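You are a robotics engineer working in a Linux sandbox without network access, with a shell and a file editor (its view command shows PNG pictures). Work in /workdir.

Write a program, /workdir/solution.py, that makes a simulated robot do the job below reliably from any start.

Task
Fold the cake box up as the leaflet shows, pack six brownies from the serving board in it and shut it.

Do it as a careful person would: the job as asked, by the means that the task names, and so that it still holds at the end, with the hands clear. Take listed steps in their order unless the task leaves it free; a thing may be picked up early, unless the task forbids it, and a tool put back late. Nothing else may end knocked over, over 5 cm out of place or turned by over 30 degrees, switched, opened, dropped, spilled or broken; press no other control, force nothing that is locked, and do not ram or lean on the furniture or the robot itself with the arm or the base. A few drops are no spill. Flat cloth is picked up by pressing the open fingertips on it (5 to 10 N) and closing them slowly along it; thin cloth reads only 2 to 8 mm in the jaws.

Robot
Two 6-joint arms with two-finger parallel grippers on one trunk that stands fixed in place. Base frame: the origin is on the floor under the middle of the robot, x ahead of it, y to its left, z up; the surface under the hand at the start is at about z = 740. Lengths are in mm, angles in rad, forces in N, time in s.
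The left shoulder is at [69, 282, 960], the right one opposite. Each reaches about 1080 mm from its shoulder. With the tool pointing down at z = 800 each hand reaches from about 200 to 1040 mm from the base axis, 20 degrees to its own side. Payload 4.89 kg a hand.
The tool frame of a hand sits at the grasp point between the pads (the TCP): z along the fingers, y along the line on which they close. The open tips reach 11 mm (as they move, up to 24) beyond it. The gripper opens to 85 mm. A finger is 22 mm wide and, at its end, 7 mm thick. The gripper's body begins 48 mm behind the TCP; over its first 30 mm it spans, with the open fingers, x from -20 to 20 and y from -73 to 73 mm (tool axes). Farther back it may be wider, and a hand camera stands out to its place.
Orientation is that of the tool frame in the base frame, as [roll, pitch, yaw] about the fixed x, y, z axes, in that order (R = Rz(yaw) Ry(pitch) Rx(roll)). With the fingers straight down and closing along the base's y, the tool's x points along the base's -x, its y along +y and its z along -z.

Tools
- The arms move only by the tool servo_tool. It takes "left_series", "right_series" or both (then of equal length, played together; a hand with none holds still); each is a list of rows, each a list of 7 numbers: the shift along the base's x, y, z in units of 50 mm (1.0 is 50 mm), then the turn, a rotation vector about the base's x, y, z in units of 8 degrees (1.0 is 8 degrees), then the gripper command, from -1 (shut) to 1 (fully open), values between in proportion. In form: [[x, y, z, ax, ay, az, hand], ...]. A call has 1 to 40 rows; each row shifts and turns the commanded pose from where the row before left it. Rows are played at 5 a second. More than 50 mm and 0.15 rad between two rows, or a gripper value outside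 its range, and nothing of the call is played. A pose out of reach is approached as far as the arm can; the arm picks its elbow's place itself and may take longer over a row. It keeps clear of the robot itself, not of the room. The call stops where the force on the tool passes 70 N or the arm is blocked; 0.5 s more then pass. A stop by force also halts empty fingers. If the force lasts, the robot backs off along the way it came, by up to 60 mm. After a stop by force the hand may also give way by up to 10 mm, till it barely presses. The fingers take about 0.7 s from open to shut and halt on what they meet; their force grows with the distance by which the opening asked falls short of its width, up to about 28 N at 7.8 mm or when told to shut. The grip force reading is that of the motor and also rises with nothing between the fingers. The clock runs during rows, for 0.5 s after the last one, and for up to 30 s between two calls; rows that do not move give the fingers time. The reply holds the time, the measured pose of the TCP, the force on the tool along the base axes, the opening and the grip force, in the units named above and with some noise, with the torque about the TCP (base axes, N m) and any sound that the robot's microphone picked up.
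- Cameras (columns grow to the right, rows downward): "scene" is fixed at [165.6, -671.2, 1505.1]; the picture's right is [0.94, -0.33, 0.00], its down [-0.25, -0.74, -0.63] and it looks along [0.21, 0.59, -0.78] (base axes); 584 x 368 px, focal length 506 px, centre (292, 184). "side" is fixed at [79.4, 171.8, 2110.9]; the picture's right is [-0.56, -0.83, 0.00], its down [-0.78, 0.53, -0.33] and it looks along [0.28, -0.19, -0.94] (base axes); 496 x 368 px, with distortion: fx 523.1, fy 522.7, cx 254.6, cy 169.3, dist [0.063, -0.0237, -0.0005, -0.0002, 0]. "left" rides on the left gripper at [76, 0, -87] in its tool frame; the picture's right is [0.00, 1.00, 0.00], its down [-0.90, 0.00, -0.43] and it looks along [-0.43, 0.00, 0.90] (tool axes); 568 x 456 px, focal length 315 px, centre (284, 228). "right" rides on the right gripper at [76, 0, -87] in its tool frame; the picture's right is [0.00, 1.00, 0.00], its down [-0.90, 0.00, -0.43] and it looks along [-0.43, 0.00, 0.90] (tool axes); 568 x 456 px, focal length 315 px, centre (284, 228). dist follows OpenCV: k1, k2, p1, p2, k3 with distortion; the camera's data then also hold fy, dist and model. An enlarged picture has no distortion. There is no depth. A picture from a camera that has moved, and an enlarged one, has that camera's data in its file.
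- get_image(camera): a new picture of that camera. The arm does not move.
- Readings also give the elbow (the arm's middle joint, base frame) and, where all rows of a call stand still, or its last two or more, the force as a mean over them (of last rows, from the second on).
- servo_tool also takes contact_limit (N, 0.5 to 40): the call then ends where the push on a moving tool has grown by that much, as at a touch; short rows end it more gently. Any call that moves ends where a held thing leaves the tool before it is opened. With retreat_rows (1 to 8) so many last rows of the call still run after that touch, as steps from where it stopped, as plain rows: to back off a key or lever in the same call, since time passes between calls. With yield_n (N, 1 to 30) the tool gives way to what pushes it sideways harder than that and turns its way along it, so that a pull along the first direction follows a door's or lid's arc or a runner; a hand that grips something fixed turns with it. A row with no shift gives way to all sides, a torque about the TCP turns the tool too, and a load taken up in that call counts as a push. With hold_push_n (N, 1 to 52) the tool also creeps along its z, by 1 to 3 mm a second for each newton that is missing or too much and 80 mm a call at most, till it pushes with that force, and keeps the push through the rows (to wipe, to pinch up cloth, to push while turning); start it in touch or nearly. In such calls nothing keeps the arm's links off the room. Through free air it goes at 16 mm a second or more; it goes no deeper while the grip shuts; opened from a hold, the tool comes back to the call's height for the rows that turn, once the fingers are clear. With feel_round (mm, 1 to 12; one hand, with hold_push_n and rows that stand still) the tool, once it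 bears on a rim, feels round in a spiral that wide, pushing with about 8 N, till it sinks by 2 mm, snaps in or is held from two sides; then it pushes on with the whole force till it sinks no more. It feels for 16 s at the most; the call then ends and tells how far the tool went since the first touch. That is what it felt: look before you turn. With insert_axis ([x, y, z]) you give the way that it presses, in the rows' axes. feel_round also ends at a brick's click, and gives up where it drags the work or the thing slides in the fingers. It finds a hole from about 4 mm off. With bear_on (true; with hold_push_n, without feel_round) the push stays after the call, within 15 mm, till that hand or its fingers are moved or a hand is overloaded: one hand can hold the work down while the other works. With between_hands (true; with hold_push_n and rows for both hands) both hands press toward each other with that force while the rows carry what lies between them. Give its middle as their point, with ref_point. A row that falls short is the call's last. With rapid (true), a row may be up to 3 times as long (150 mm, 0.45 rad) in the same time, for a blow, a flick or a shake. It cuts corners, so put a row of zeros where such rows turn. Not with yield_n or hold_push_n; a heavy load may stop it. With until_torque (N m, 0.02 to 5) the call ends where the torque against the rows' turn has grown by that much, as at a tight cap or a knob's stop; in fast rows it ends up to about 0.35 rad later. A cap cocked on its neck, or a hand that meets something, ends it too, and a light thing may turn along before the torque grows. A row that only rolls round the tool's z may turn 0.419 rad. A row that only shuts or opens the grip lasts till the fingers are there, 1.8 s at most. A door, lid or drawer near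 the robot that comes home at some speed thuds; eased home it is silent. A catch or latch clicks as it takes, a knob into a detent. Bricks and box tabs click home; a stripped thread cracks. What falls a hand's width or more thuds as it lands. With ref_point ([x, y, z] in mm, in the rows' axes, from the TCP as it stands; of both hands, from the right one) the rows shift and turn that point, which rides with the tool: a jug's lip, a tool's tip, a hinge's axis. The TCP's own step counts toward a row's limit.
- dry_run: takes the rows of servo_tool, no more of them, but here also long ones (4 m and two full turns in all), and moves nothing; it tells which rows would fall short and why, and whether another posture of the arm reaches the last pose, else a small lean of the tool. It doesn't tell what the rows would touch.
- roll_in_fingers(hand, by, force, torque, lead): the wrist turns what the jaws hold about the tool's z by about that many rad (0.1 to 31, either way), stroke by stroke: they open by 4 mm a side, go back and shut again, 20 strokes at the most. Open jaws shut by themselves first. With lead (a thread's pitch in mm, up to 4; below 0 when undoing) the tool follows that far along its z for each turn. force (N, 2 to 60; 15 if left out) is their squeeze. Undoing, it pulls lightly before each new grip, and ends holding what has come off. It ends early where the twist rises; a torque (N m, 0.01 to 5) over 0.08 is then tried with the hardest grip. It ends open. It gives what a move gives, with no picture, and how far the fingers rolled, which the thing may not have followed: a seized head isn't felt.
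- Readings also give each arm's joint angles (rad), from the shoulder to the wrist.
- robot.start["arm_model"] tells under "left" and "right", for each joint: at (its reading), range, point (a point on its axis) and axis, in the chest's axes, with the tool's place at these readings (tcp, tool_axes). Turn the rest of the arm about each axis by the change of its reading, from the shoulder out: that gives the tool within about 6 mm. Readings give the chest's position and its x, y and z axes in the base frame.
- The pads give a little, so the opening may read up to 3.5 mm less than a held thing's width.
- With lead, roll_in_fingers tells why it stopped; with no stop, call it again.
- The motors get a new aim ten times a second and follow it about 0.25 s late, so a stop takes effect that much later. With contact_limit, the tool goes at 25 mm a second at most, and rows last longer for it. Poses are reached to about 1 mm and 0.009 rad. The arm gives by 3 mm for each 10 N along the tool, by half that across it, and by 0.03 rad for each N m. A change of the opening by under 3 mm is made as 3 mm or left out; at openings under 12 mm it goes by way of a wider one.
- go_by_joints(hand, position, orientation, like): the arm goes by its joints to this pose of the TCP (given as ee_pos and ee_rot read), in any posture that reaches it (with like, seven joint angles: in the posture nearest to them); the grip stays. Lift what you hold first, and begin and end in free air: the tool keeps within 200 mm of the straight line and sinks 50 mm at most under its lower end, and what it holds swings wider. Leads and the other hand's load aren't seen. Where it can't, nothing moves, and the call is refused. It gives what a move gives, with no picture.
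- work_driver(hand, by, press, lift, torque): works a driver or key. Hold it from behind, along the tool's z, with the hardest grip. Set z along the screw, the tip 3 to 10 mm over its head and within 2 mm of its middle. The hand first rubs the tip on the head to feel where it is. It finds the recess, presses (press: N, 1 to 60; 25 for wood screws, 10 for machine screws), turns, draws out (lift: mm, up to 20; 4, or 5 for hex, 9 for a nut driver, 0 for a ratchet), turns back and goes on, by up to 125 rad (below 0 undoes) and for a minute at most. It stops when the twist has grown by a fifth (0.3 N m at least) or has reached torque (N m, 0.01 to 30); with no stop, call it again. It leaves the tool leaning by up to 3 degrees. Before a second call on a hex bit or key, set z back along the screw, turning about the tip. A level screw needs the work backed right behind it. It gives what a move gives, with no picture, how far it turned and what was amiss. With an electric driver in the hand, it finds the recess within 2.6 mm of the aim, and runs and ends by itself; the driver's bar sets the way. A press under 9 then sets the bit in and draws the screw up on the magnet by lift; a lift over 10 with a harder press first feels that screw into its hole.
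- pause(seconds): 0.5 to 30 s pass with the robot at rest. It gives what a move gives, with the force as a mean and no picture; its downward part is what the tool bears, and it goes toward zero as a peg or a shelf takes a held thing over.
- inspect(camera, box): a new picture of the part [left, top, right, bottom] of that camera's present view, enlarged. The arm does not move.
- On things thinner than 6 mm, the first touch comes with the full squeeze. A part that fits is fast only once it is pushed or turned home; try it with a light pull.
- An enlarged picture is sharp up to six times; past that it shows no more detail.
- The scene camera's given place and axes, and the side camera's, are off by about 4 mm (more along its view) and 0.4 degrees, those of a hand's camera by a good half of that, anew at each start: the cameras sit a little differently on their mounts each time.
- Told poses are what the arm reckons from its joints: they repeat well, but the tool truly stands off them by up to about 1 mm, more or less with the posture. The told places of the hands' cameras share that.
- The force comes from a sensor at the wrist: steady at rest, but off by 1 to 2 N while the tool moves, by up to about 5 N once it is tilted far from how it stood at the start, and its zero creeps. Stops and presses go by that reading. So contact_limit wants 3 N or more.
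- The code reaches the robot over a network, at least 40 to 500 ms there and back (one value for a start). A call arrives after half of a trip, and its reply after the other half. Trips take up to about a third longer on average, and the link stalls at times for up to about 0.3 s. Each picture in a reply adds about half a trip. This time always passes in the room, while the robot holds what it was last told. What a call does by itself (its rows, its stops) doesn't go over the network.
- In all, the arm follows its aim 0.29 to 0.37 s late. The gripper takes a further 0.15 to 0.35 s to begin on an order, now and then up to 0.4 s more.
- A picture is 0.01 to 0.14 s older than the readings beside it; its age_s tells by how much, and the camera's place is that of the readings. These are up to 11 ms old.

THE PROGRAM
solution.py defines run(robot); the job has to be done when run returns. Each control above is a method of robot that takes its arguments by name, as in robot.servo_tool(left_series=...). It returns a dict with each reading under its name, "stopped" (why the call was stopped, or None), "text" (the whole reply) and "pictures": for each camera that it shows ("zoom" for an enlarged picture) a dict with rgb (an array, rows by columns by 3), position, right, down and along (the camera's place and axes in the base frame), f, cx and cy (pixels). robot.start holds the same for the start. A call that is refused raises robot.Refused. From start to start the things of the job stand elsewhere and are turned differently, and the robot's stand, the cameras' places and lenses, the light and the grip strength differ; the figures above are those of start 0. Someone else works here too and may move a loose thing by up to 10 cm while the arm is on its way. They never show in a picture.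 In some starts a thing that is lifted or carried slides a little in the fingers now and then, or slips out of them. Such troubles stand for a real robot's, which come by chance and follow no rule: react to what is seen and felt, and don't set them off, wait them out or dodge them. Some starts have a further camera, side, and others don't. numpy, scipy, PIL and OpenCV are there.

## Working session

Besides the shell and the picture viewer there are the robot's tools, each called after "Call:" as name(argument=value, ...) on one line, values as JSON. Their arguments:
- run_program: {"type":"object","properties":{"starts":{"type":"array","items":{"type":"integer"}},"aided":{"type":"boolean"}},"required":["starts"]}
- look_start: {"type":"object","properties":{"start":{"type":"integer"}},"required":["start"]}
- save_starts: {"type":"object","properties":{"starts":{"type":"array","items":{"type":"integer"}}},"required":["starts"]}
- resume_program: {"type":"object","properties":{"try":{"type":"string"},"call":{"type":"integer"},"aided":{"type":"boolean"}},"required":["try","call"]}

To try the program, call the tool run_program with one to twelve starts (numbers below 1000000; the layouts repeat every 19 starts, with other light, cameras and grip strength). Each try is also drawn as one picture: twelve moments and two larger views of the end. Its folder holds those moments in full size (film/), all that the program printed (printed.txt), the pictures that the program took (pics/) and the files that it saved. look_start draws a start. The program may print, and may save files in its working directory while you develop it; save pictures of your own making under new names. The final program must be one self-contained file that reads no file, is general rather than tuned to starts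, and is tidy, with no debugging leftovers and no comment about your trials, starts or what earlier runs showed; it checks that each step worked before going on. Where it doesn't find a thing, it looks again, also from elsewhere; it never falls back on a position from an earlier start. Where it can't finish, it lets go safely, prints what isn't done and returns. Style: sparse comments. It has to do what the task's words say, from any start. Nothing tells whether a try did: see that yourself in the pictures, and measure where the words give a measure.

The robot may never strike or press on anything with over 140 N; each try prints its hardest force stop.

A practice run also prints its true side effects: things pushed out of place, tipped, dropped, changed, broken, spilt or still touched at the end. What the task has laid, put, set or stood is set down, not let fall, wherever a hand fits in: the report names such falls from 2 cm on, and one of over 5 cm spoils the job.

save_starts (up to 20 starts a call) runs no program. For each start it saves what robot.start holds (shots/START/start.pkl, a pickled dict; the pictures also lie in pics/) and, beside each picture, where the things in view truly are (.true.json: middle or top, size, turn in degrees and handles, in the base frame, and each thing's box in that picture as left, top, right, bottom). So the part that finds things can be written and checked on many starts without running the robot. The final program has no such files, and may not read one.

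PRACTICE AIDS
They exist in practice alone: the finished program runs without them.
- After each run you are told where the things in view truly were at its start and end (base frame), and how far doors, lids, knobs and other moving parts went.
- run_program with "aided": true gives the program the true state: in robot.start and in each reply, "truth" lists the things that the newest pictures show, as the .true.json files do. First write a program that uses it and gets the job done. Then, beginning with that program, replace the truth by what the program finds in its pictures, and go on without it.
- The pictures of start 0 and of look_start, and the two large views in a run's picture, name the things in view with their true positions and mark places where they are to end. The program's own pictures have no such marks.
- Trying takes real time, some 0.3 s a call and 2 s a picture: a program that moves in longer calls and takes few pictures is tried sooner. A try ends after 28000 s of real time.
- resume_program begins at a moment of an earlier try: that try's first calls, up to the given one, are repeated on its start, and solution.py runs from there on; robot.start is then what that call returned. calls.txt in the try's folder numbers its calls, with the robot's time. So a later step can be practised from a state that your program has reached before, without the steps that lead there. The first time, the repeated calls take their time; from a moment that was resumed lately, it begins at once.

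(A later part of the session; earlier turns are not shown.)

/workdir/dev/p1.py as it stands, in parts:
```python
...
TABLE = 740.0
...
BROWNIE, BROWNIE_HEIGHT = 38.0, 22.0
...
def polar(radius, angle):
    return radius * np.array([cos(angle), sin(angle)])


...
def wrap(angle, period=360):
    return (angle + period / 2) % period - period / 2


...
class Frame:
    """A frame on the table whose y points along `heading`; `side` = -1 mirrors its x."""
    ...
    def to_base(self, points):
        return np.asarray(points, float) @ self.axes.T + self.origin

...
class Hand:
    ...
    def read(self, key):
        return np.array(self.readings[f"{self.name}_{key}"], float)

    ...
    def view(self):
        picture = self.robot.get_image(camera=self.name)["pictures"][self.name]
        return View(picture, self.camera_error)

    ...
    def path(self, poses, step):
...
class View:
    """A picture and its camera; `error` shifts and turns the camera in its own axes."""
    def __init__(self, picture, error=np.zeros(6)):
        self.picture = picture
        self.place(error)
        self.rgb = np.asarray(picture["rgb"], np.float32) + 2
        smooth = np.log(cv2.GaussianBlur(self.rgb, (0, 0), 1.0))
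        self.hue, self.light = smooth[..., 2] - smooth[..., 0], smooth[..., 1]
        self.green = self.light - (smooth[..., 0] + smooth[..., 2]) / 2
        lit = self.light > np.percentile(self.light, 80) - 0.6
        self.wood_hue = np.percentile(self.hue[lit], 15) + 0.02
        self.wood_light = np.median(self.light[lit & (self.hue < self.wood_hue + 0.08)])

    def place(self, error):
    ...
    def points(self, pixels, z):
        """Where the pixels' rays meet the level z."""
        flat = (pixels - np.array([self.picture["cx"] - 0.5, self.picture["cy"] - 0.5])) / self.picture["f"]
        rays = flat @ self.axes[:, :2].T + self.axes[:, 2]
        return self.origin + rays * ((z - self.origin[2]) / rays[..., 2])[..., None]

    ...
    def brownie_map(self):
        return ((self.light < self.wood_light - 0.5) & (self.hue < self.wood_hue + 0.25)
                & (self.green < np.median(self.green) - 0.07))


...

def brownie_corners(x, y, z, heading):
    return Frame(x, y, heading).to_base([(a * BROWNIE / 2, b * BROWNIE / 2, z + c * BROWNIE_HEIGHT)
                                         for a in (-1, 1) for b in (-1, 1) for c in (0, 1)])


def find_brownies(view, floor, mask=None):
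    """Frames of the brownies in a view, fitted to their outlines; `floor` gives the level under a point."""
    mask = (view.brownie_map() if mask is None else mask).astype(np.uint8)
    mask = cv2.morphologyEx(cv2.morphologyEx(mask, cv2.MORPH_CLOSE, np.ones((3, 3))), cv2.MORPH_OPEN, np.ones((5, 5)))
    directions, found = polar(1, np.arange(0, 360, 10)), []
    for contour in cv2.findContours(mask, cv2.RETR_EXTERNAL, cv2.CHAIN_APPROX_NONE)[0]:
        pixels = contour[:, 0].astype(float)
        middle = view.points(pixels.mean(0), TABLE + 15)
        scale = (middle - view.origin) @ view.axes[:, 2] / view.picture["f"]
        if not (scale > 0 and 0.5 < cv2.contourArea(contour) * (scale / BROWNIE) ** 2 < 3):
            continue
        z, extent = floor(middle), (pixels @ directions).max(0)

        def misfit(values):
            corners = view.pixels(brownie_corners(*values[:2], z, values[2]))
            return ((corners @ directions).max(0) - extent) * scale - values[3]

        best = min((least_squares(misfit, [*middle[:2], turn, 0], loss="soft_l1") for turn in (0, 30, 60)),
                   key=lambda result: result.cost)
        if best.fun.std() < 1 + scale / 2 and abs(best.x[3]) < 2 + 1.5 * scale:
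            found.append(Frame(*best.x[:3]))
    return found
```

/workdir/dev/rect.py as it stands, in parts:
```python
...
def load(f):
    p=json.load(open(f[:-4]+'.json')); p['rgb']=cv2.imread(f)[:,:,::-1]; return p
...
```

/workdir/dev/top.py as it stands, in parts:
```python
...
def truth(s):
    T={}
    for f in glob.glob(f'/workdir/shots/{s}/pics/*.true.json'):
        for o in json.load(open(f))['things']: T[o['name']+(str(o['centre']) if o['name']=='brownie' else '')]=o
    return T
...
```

View /tmp/m.png

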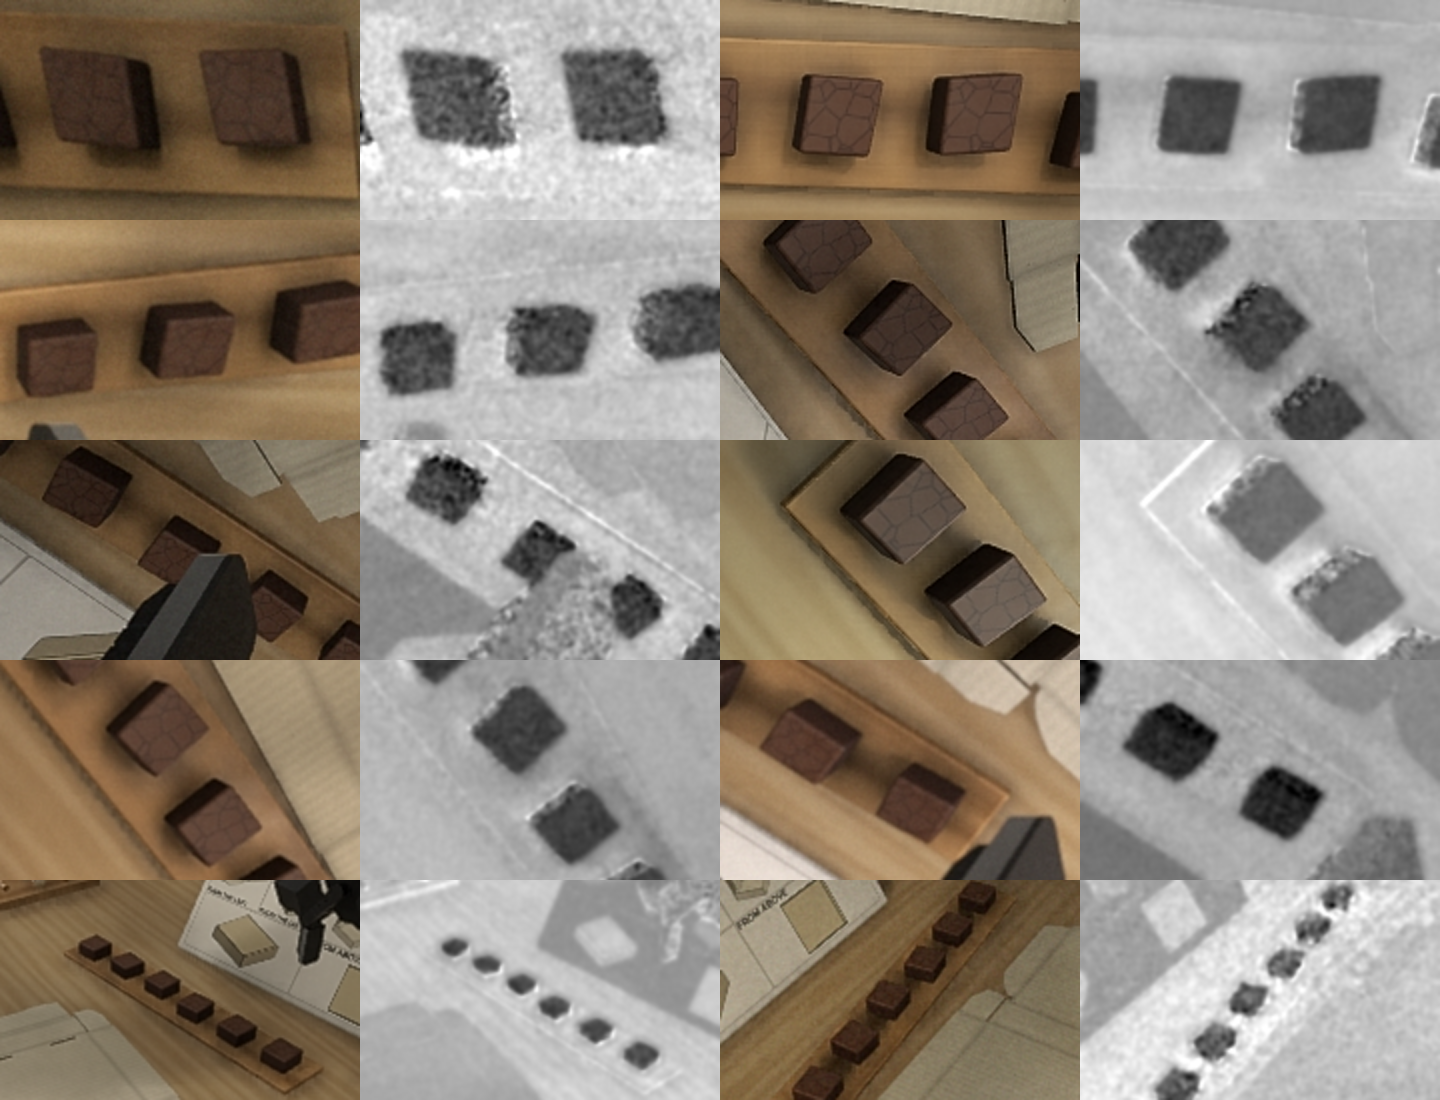

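```bash
cd /workdir; grep -h -A1 "^drag" runs/*/printed.txt | cut -c1-220; grep -H "^edge\|^lift\|^fold\|^ear" runs/03*/printed.txt runs/04*/printed.txt | cut -c1-220 | tail -40; python - <<'EOF'
import sys; sys.path.insert(0,'dev')
from top import truth
for s in (4,): print(truth(s)['cake box'])
EOF
```

```text
drag [ 0.7 -3.9  9.3] 86.4
{'name': 'cake box', 'centre': [493.0, -58.0, 741.0], 'size': [163.0, 173.0, 3.0], 'yaw': 177.0, 'tilt': 0, 'foot_top_z': [740.0, 743.0], 'n': 7}
--
drag [ 2.3 -4.2  9.9] 86.0
{'name': 'cake box', 'centre': [486.0, -48.0, 741.0], 'size': [163.0, 173.0, 3.0], 'yaw': 180.0, 'tilt': 0, 'foot_top_z': [740.0, 743.0], 'n': 7}
runs/033_start4/printed.txt:fold z0 -0.3 [-20.6  -0.9  -0.3] [-4.5  0.1  1.8] [-0.5 -1.2 21.9]
runs/033_start4/printed.txt:fold z0 0.0 0 [ 4.9 -0.1  2.2] [ 5.4 -2.5 22.5]
runs/033_start4/printed.txt:ear -1 1 [ 0.7  0.6 -0.2]
runs/033_start4/printed.txt:ear Lbe=86.1 Lfe=-14.2 Lside=69.6 Rfe=-39.4 Rside=87.3 [492.0, -47.0, 741.0] -179.0 0
runs/033_start4/printed.txt:ear 1 1 [-0.8  0.5 -0.5]
runs/033_start4/printed.txt:ear Lfe=-17.1 Lside=72.5 Rbe=91.9 Rfe=-39.6 Rside=80.8 [492.0, -43.0, 741.0] 180.0 0
runs/033_start4/printed.txt:ear 1 -1 [-0.8 -0.4 -0.1]
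runs/033_start4/printed.txt:ear Lbe=86.0 Lside=72.8 Rbe=91.9 Rfe=86.4 Rside=51.6 [492.0, -43.0, 741.0] 180.0 0
runs/033_start4/printed.txt:ear -1 -1 [-13.4 -30.6   0.3]
runs/033_start4/printed.txt:ear bw=0.6 Lbe=86.0 Lfe=52.9 Lside=84.9 Rbe=91.9 Rside=51.6 [492.0, -57.0, 741.0] 175.0 0
runs/038_start4/printed.txt:lift z0 0.0 low -5.0 [39.  -3.7  7.5] [ 0.5 -0.1 -0. ] [ 0.2  0.1 -0.1] left lid wing [0.5, 0.6, 0.6, 0.6]
runs/038_start4/printed.txt:lift z0 -0.4 low 0.3 [-23.7   0.5  -0.2] [-4.5 -0.8  0.8] [-2.7 -2.3  7.6] left lid wing [3.5, 88.6, 172.0, 94.3]
runs/039_start4/printed.txt:edge -2.3 f 0.3 True
runs/039_start4/printed.txt:lift z0 0.0 low 0.3 [-23.8  -0.8  -0.6] [-5.6  1.3  1.8] [-2.5  0.5  8.9] left lid wing [9.7, 89.8, 172.0, 94.8]
runs/039_start4/printed.txt:edge -1.5 f 1.3 True
runs/039_start4/printed.txt:lift z0 0.0 low -5.0 [25.7  1.   9. ] [5.1 0.6 0.6] [ 5.7  1.4 10.9] right lid wing [1.5, 85.6, 172.0, 94.7]
runs/039_start4/printed.txt:edge 0.7 f 1.0 True
runs/039_start4/printed.txt:lift z0 0.0 low -5.0 [ 3.3 28.6  0.3] [0.7 4.3 1.3] [0.7 4.1 1.3] lid flap [16.2, 89.9, 90.0, 49.3]
{'name': 'cake box', 'centre': [506.0, -77.0, 741.0], 'size': [163.0, 173.0, 3.0], 'yaw': 174.0, 'tilt': 0, 'foot_top_z': [740.0, 743.0], 'box': [0, 0, 102, 92]}
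```

```bash
cd /workdir/dev; python - <<'EOF'
import re
s=open('p1.py').read()
s=s.replace('''        self.wood_light = np.median(self.light[lit & (self.hue < self.wood_hue + 0.08)])
''','''        wood = lit & (self.hue < self.wood_hue + 0.08)
        self.wood_light, self.wood_green = np.median(self.light[wood]), np.median(self.green[wood])
''')
s=s.replace('''        return ((self.light < self.wood_light - 0.5) & (self.hue < self.wood_hue + 0.25)
                & (self.green < np.median(self.green) - 0.07))
''','''        """Where the picture is reddish brown, like a brownie's top."""
        return ((self.light < self.wood_light - 0.15) & (self.hue < self.wood_hue + 0.33)
                & (self.green < self.wood_green - 0.065))
''')
i=s.index('def find_brownies')
s=s[:i]+'''def find_brownies(view, floor):
    """Frames of the brownies in a view, fitted to their outlines; `floor` gives the level under a point."""
    tops = view.brownie_map()
    mask = (tops | (view.light < view.wood_light - 1.45)).astype(np.uint8)
    for operation in (cv2.MORPH_CLOSE, cv2.MORPH_OPEN):
        mask = cv2.morphologyEx(mask, operation, np.ones((3, 3)))
    count, labels = cv2.connectedComponents(mask)
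    directions, found = polar(1, np.arange(0, 360, 10)), []
    for label in np.flatnonzero(np.bincount(labels[tops], minlength=count)[1:] > 30) + 1:
        pixels = np.argwhere(labels == label)[:, ::-1].astype(float)
        middle = view.points(pixels.mean(0), TABLE + 15)
        scale = (middle - view.origin) @ view.axes[:, 2] / view.picture["f"]
        if not (scale > 0 and 0.5 < len(pixels) * (scale / BROWNIE) ** 2 < 3):
            continue
        z, extent = floor(middle), (pixels @ directions).max(0)

        def misfit(values):
            corners = view.pixels(brownie_corners(*values[:2], z, values[2]))
            return ((corners @ directions).max(0) - extent) * scale - values[3]

        best = min((least_squares(misfit, [*middle[:2], turn, 0], loss="soft_l1") for turn in (0, 30, 60)),
                   key=lambda result: result.cost)
        if best.fun.std() < 0.8 + scale / 2 and abs(best.x[3]) < 2 + 1.5 * scale:
            found.append(Frame(*best.x[:3]))
            found[-1].dbg = (best.fun.std(), best.x[3], scale)
    return found
'''
open('p1.py','w').write(s)
EOF
cat > tb.py <<'EOF'
import sys,pickle,time; sys.path.insert(0,'/workdir/dev')
from p1 import *
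from top import truth
np.set_printoptions(precision=1,suppress=True,linewidth=200)
for s in range(19):
    st=pickle.load(open(f'/workdir/shots/{s}/start.pkl','rb')); T=truth(s)
    br=np.array([o['centre'][:2]+[o['yaw']] for o in T.values() if o['name']=='brownie'],float)
    out='%2d'%s
    for c in ('scene','left','right'):
        v=View(st['pictures'][c]); px=v.pixels(np.c_[br[:,:2],np.full(len(br),759)]); h,w=v.light.shape
        vis=((px[:,0]>20)&(px[:,0]<w-20)&(px[:,1]>20)&(px[:,1]<h-20)).sum()
        B=find_brownies(v,lambda p:8); E=[];bad=0
        for b in B:
            d=np.linalg.norm(br[:,:2]-b.origin[:2],axis=1); k=d.argmin()
            if d[k]<20: E.append([*(b.origin[:2]-br[k,:2]),wrap(b.heading-br[k,2],90),*b.dbg[:2]])
            else: bad+=1
        E=np.array(E); out+=' | %s %d/%d+%d'%(c[0],len(E),vis,bad)
        if len(E): out+=' %s sd%.1f a%.0f f%.1f o%.1f'%(E[:,:2].mean(0),E[:,:2].std(0).max(),abs(E[:,2]).max(),E[:,3].max(),E[:,4].mean())
    print(out)
EOF
python tb.py
```

```text
 0 | s 6/6+0 [ 7.7 -4. ] sd1.3 a4 f1.2 o4.4 | l 1/2+0 [-0.2 -0.4] sd0.0 a2 f0.9 o3.1 | r 4/4+0 [1.6 1.5] sd1.2 a2 f0.8 o2.5
 1 | s 4/6+0 [-3.8  3.4] sd0.6 a7 f1.3 o5.3 | l 0/5+0 | r 2/6+0 [-1.7 -0.9] sd0.2 a5 f1.3 o2.6
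 2 | s 6/6+0 [-3.   5.5] sd1.2 a2 f1.3 o4.1 | l 0/4+0 | r 3/6+0 [2.  1.5] sd0.8 a5 f1.1 o2.9
 3 | s 4/6+0 [ 4.2 15.6] sd0.9 a3 f1.3 o5.2 | l 0/3+0 | r 4/6+0 [4.  2.1] sd0.9 a1 f1.1 o3.0
 4 | s 0/6+3 | l 5/5+0 [-1.7 -2.5] sd1.4 a4 f0.9 o3.2 | r 2/3+0 [5.1 3.3] sd0.6 a3 f0.8 o3.4
 5 | s 5/6+0 [1.7 4.9] sd0.7 a8 f1.4 o4.8 | l 2/3+0 [ 1.4 -1.4] sd0.6 a4 f1.1 o3.7 | r 2/6+0 [-0.1 -0.3] sd0.6 a1 f1.0 o2.9
 6 | s 4/6+0 [-5.5 -0.1] sd0.3 a2 f0.9 o4.3 | l 3/3+0 [2.1 0. ] sd0.7 a2 f0.8 o3.6 | r 1/4+0 [-2.8 -0.8] sd0.0 a2 f0.7 o3.6
 7 | s 2/6+0 [1.4 6.4] sd0.7 a8 f1.5 o4.7 | l 0/2+0 | r 5/5+0 [0.7 1.7] sd1.0 a1 f0.9 o2.7
 8 | s 0/6+0 | l 0/3+0 | r 2/6+0 [1.5 0.1] sd0.3 a2 f1.2 o3.9
 9 | s 3/6+0 [-4.5 -7.3] sd1.1 a10 f1.1 o5.1 | l 0/4+0 | r 6/6+0 [ 2.6 -0.9] sd0.4 a3 f1.4 o3.2
10 | s 6/6+0 [-6.   7.2] sd1.3 a4 f1.5 o4.8 | l 0/3+0 | r 5/6+0 [2.  1.4] sd0.3 a2 f1.2 o3.6
11 | s 0/6+0 | l 1/3+0 [2.6 0.7] sd0.0 a1 f0.6 o3.1 | r 3/3+0 [-0.3  1. ] sd0.2 a2 f0.6 o3.4
12 | s 2/6+0 [-0.7 -2.6] sd0.4 a2 f1.2 o4.8 | l 3/5+0 [ 1.8 -0.9] sd0.4 a4 f1.1 o3.9 | r 4/5+0 [-1.6 -4.3] sd1.5 a1 f1.0 o3.4
13 | s 2/6+0 [-2.6  2.3] sd1.2 a2 f1.2 o5.0 | l 0/5+0 | r 2/6+0 [-2.5 -0.7] sd0.3 a1 f1.2 o3.8
14 | s 1/6+0 [ 8.6 13.6] sd0.0 a3 f1.0 o5.4 | l 0/3+0 | r 5/6+0 [2.8 1.9] sd0.4 a4 f1.0 o3.4
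15 | s 0/6+1 | l 1/4+0 [ 1.1 -1.3] sd0.0 a8 f0.9 o3.9 | r 2/2+0 [ 0.8 -3.7] sd0.5 a1 f0.8 o3.0
16 | s 0/6+4 | l 0/2+0 | r 2/3+0 [-0.2  6.1] sd0.7 a1 f0.8 o2.7
17 | s 5/6+0 [-0.5 -0.6] sd0.9 a4 f1.4 o5.2 | l 0/4+0 | r 4/6+0 [-4.5 -0.9] sd0.7 a2 f1.0 o3.2
18 | s 5/6+0 [-6.6 -6.1] sd0.7 a5 f1.1 o4.7 | l 0/4+0 | r 2/6+0 [ 3.4 -0.2] sd0.2 a1 f1.1 o2.4
```

```bash
cd /workdir/dev; cat > tb2.py <<'EOF'
import sys,pickle,time; sys.path.insert(0,'/workdir/dev')
from p1 import *
from top import truth
ims=[]
for s,c in [(0,'left'),(0,'right'),(1,'left'),(3,'left'),(7,'left'),(9,'right')]:
    st=pickle.load(open(f'/workdir/shots/{s}/start.pkl','rb')); T=truth(s)
    O=[o for o in T.values() if o['name']=='brownie']; print(s,[o['size'] for o in O][:3])
    br=np.array([o['centre'] for o in O],float)
    v=View(st['pictures'][c]); px=v.pixels(br); h,w=v.light.shape
    ok=(px[:,0]>20)&(px[:,0]<w-20)&(px[:,1]>20)&(px[:,1]<h-20); m=np.median(px[ok],0).astype(int)
    x0=np.clip(m[0]-60,0,w-120); y0=np.clip(m[1]-40,0,h-80)
    a=cv2.resize(np.array(v.picture['rgb'])[y0:y0+80,x0:x0+120],None,fx=4,fy=4,interpolation=cv2.INTER_CUBIC)
    for o in O:
        for p in v.pixels(brownie_corners(*o['centre'][:2],8,o['yaw'])): cv2.circle(a,tuple(((p-[x0,y0]+.5)*4).astype(int)),2,(0,255,0),-1)
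    mk=(v.brownie_map()*255|(v.light<v.wood_light-1.45)*120).astype('u1')[y0:y0+80,x0:x0+120]
    ims.append(np.hstack([a,cv2.resize(np.dstack([mk]*3),(240,320),interpolation=0)]))
cv2.imwrite('/tmp/m.png',np.vstack([np.hstack(ims[i:i+2]) for i in range(0,6,2)])[:,:,::-1])
EOF
python tb2.py; grep -B1 -A1 "^3[5-7]" ../runs/041_start4/printed.txt | head
```

```text
0 [[38.0, 38.0, 22.0], [38.0, 38.0, 22.0], [38.0, 38.0, 22.0]]
0 [[38.0, 38.0, 22.0], [38.0, 38.0, 22.0], [38.0, 38.0, 22.0]]
1 [[38.0, 38.0, 22.0], [38.0, 38.0, 22.0], [38.0, 38.0, 22.0]]
3 [[38.0, 38.0, 22.0], [38.0, 38.0, 22.0], [38.0, 38.0, 22.0]]
7 [[38.0, 38.0, 22.0], [38.0, 38.0, 22.0], [38.0, 38.0, 22.0]]
9 [[38.0, 38.0, 22.0], [38.0, 38.0, 22.0], [38.0, 38.0, 22.0]]
6
37.5 38.1 0.2 [-0.2 -0.2 -1.1] [-0.4 -0.1 -0.2]
37 37.6 0.9 [ 0.1  0.  -1.4] [-0.1  0.3  0.3]
36.5 36.7 1.2 [-0.2 -0.4 -1.1] [-0.2 -0.8  1. ]
36 36.0 0.6 [ 0.3 -0.  -1. ] [ 0.1  0.3 -0.3]
35.5 35.2 2.0 [-0.7 -0.1 -0.5] [-0.  -0.5  1.6]
CHECK call 40 clear 191 row 0 lim -0.26 err 12.6
```

View /tmp/m.png

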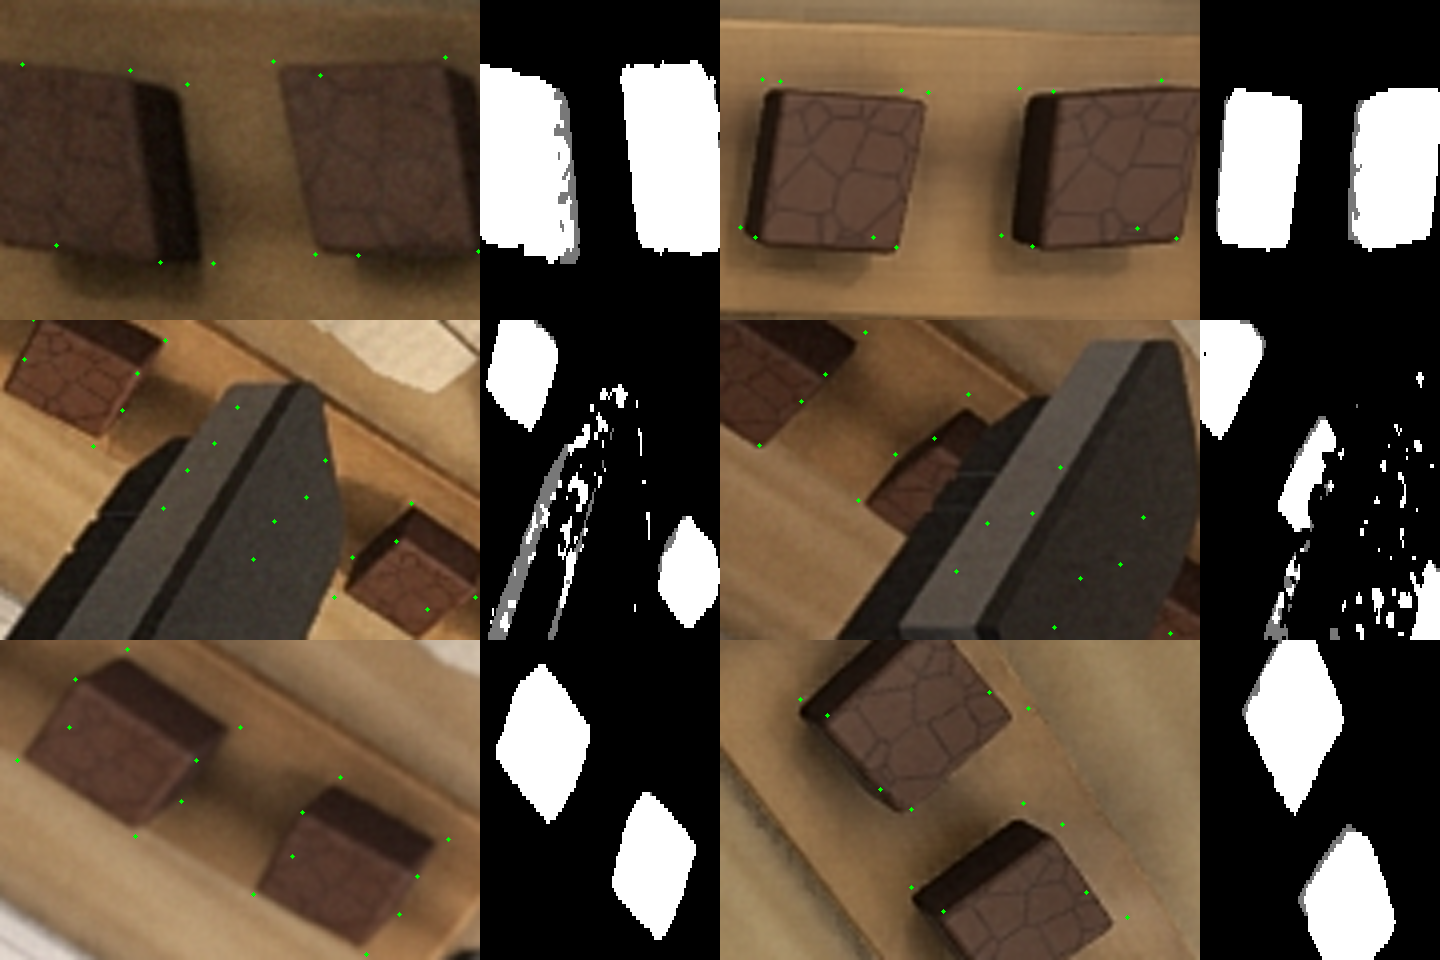

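```bash
cd /workdir/dev; python - <<'EOF'
s=open('p1.py').read()
s=s.replace('''def brownie_corners(x, y, z, heading):
    return Frame(x, y, heading).to_base([(a * BROWNIE / 2, b * BROWNIE / 2, z + c * BROWNIE_HEIGHT)
                                         for a in (-1, 1) for b in (-1, 1) for c in (0, 1)])
''','''def brownie_corners(x, y, z, heading):
    """The centres of a brownie's rounded corners."""
    half = BROWNIE / 2 - 3
    return Frame(x, y, heading).to_base([(a, b, z + c) for a in (-half, half) for b in (-half, half)
                                         for c in (3, BROWNIE_HEIGHT - 3)])
''')
s=s.replace("return ((corners @ directions).max(0) - extent) * scale - values[3]","return (extent - (corners @ directions).max(0)) * scale - values[3]")
s=s.replace("abs(best.x[3]) < 2 + 1.5 * scale","abs(best.x[3] - 2) < 1.5 + scale")
open('p1.py','w').write(s)
EOF
python tb.py
```

```text
 0 | s 6/6+0 [ 7.6 -4.1] sd1.3 a4 f1.1 o0.3 | l 2/2+0 [ 0.1 -1. ] sd0.6 a1 f0.5 o2.0 | r 4/4+0 [1.4 2. ] sd1.4 a1 f0.6 o2.3
 1 | s 6/6+0 [-3.6  3.7] sd0.8 a7 f1.2 o-0.7 | l 4/5+0 [-1.2  2.2] sd1.1 a9 f1.2 o-0.1 | r 2/6+0 [-1.6 -0.7] sd0.2 a1 f1.1 o2.1
 2 | s 6/6+0 [-2.9  5.5] sd1.1 a2 f1.2 o0.6 | l 2/4+0 [-9.9  7.7] sd0.3 a1 f0.7 o0.7 | r 3/6+0 [2.1 1.8] sd0.8 a3 f0.7 o2.0
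 3 | s 6/6+0 [ 4.5 15.5] sd1.6 a4 f1.2 o-0.7 | l 1/3+0 [ 2.4 -0.5] sd0.0 a0 f0.7 o0.7 | r 5/6+0 [4.3 2.3] sd0.8 a1 f1.2 o2.0
 4 | s 0/6+3 | l 5/5+0 [-1.7 -2.8] sd1.5 a2 f0.7 o1.7 | r 3/3+0 [5.1 3.6] sd0.5 a4 f1.2 o1.6
 5 | s 6/6+0 [1.8 5.3] sd1.1 a5 f1.1 o-0.3 | l 2/3+0 [ 1.5 -1.7] sd0.6 a2 f0.5 o1.6 | r 2/6+0 [ 0.  -0.1] sd0.6 a1 f0.7 o1.7
 6 | s 4/6+0 [-5.5 -0. ] sd0.4 a2 f0.8 o0.5 | l 3/3+0 [ 2.1 -0.3] sd0.6 a2 f0.7 o1.4 | r 4/4+0 [-2.4  0.7] sd0.7 a1 f0.6 o1.0
 7 | s 6/6+0 [1.2 5.7] sd0.8 a8 f1.3 o-0.4 | l 2/2+0 [-0.3 -1.1] sd0.2 a2 f0.8 o0.8 | r 5/5+0 [0.5 2.2] sd1.0 a1 f0.9 o2.3
 8 | s 5/6+0 [4.3 6.1] sd0.7 a12 f1.5 o-1.8 | l 1/3+0 [-1.   3.3] sd0.0 a2 f0.6 o1.1 | r 2/6+0 [1.7 0.2] sd0.3 a1 f0.9 o0.7
 9 | s 4/6+0 [-4.5 -7. ] sd1.0 a10 f1.0 o-0.4 | l 2/4+0 [-1.4  2.2] sd0.7 a1 f0.7 o0.9 | r 6/6+0 [ 2.5 -0.5] sd0.5 a1 f1.0 o1.8
10 | s 6/6+0 [-6.   7.2] sd1.3 a4 f1.2 o-0.3 | l 2/3+0 [-1.4 -0.6] sd0.2 a0 f0.7 o0.8 | r 6/6+0 [2.1 1.6] sd0.3 a2 f0.7 o1.1
11 | s 6/6+0 [-1.9 -6.3] sd0.7 a4 f1.0 o-0.9 | l 3/3+0 [2.8 1.6] sd1.1 a1 f0.5 o1.5 | r 3/3+0 [-0.3  1.3] sd0.3 a4 f0.7 o1.7
12 | s 6/6+0 [-1.  -3.1] sd0.9 a5 f1.0 o-0.3 | l 4/5+0 [ 1.7 -1.3] sd0.5 a3 f1.4 o1.0 | r 5/5+0 [-2. -4.] sd1.3 a1 f0.6 o1.6
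13 | s 6/6+0 [-2.1  2.5] sd1.4 a4 f1.2 o-1.0 | l 3/5+0 [-0.  -0.5] sd1.2 a3 f1.0 o-0.2 | r 3/6+0 [-2.8 -1. ] sd0.7 a3 f1.0 o0.9
14 | s 5/6+0 [ 6.6 13.1] sd1.3 a10 f1.0 o-1.1 | l 1/3+0 [-3.3 -2.6] sd0.0 a1 f0.7 o0.4 | r 6/6+0 [2.6 2.1] sd0.4 a4 f0.9 o1.5
15 | s 2/6+4 [ -8.5 -16.1] sd0.4 a4 f1.3 o-1.1 | l 2/4+0 [ 1.3 -0.8] sd0.8 a3 f1.1 o1.1 | r 2/2+0 [ 0.7 -3.3] sd0.6 a1 f0.6 o2.3
16 | s 5/6+4 [8.3 9.3] sd1.0 a9 f0.9 o-0.8 | l 1/2+0 [ 0.8 -2. ] sd0.0 a0 f0.5 o0.5 | r 2/3+0 [-0.5  6.5] sd0.7 a1 f0.9 o2.5
17 | s 6/6+0 [-0.3 -0.7] sd0.8 a6 f1.2 o-0.8 | l 2/4+0 [-2.  -1.5] sd0.2 a3 f0.9 o0.2 | r 4/6+0 [-4.4 -0.9] sd0.6 a1 f0.6 o1.5
18 | s 6/6+0 [-6.7 -5.9] sd0.7 a4 f0.8 o-0.1 | l 2/4+0 [ 3.5 -0. ] sd0.3 a4 f0.6 o0.6 | r 2/6+0 [ 3.5 -0. ] sd0.1 a1 f0.8 o2.1
```

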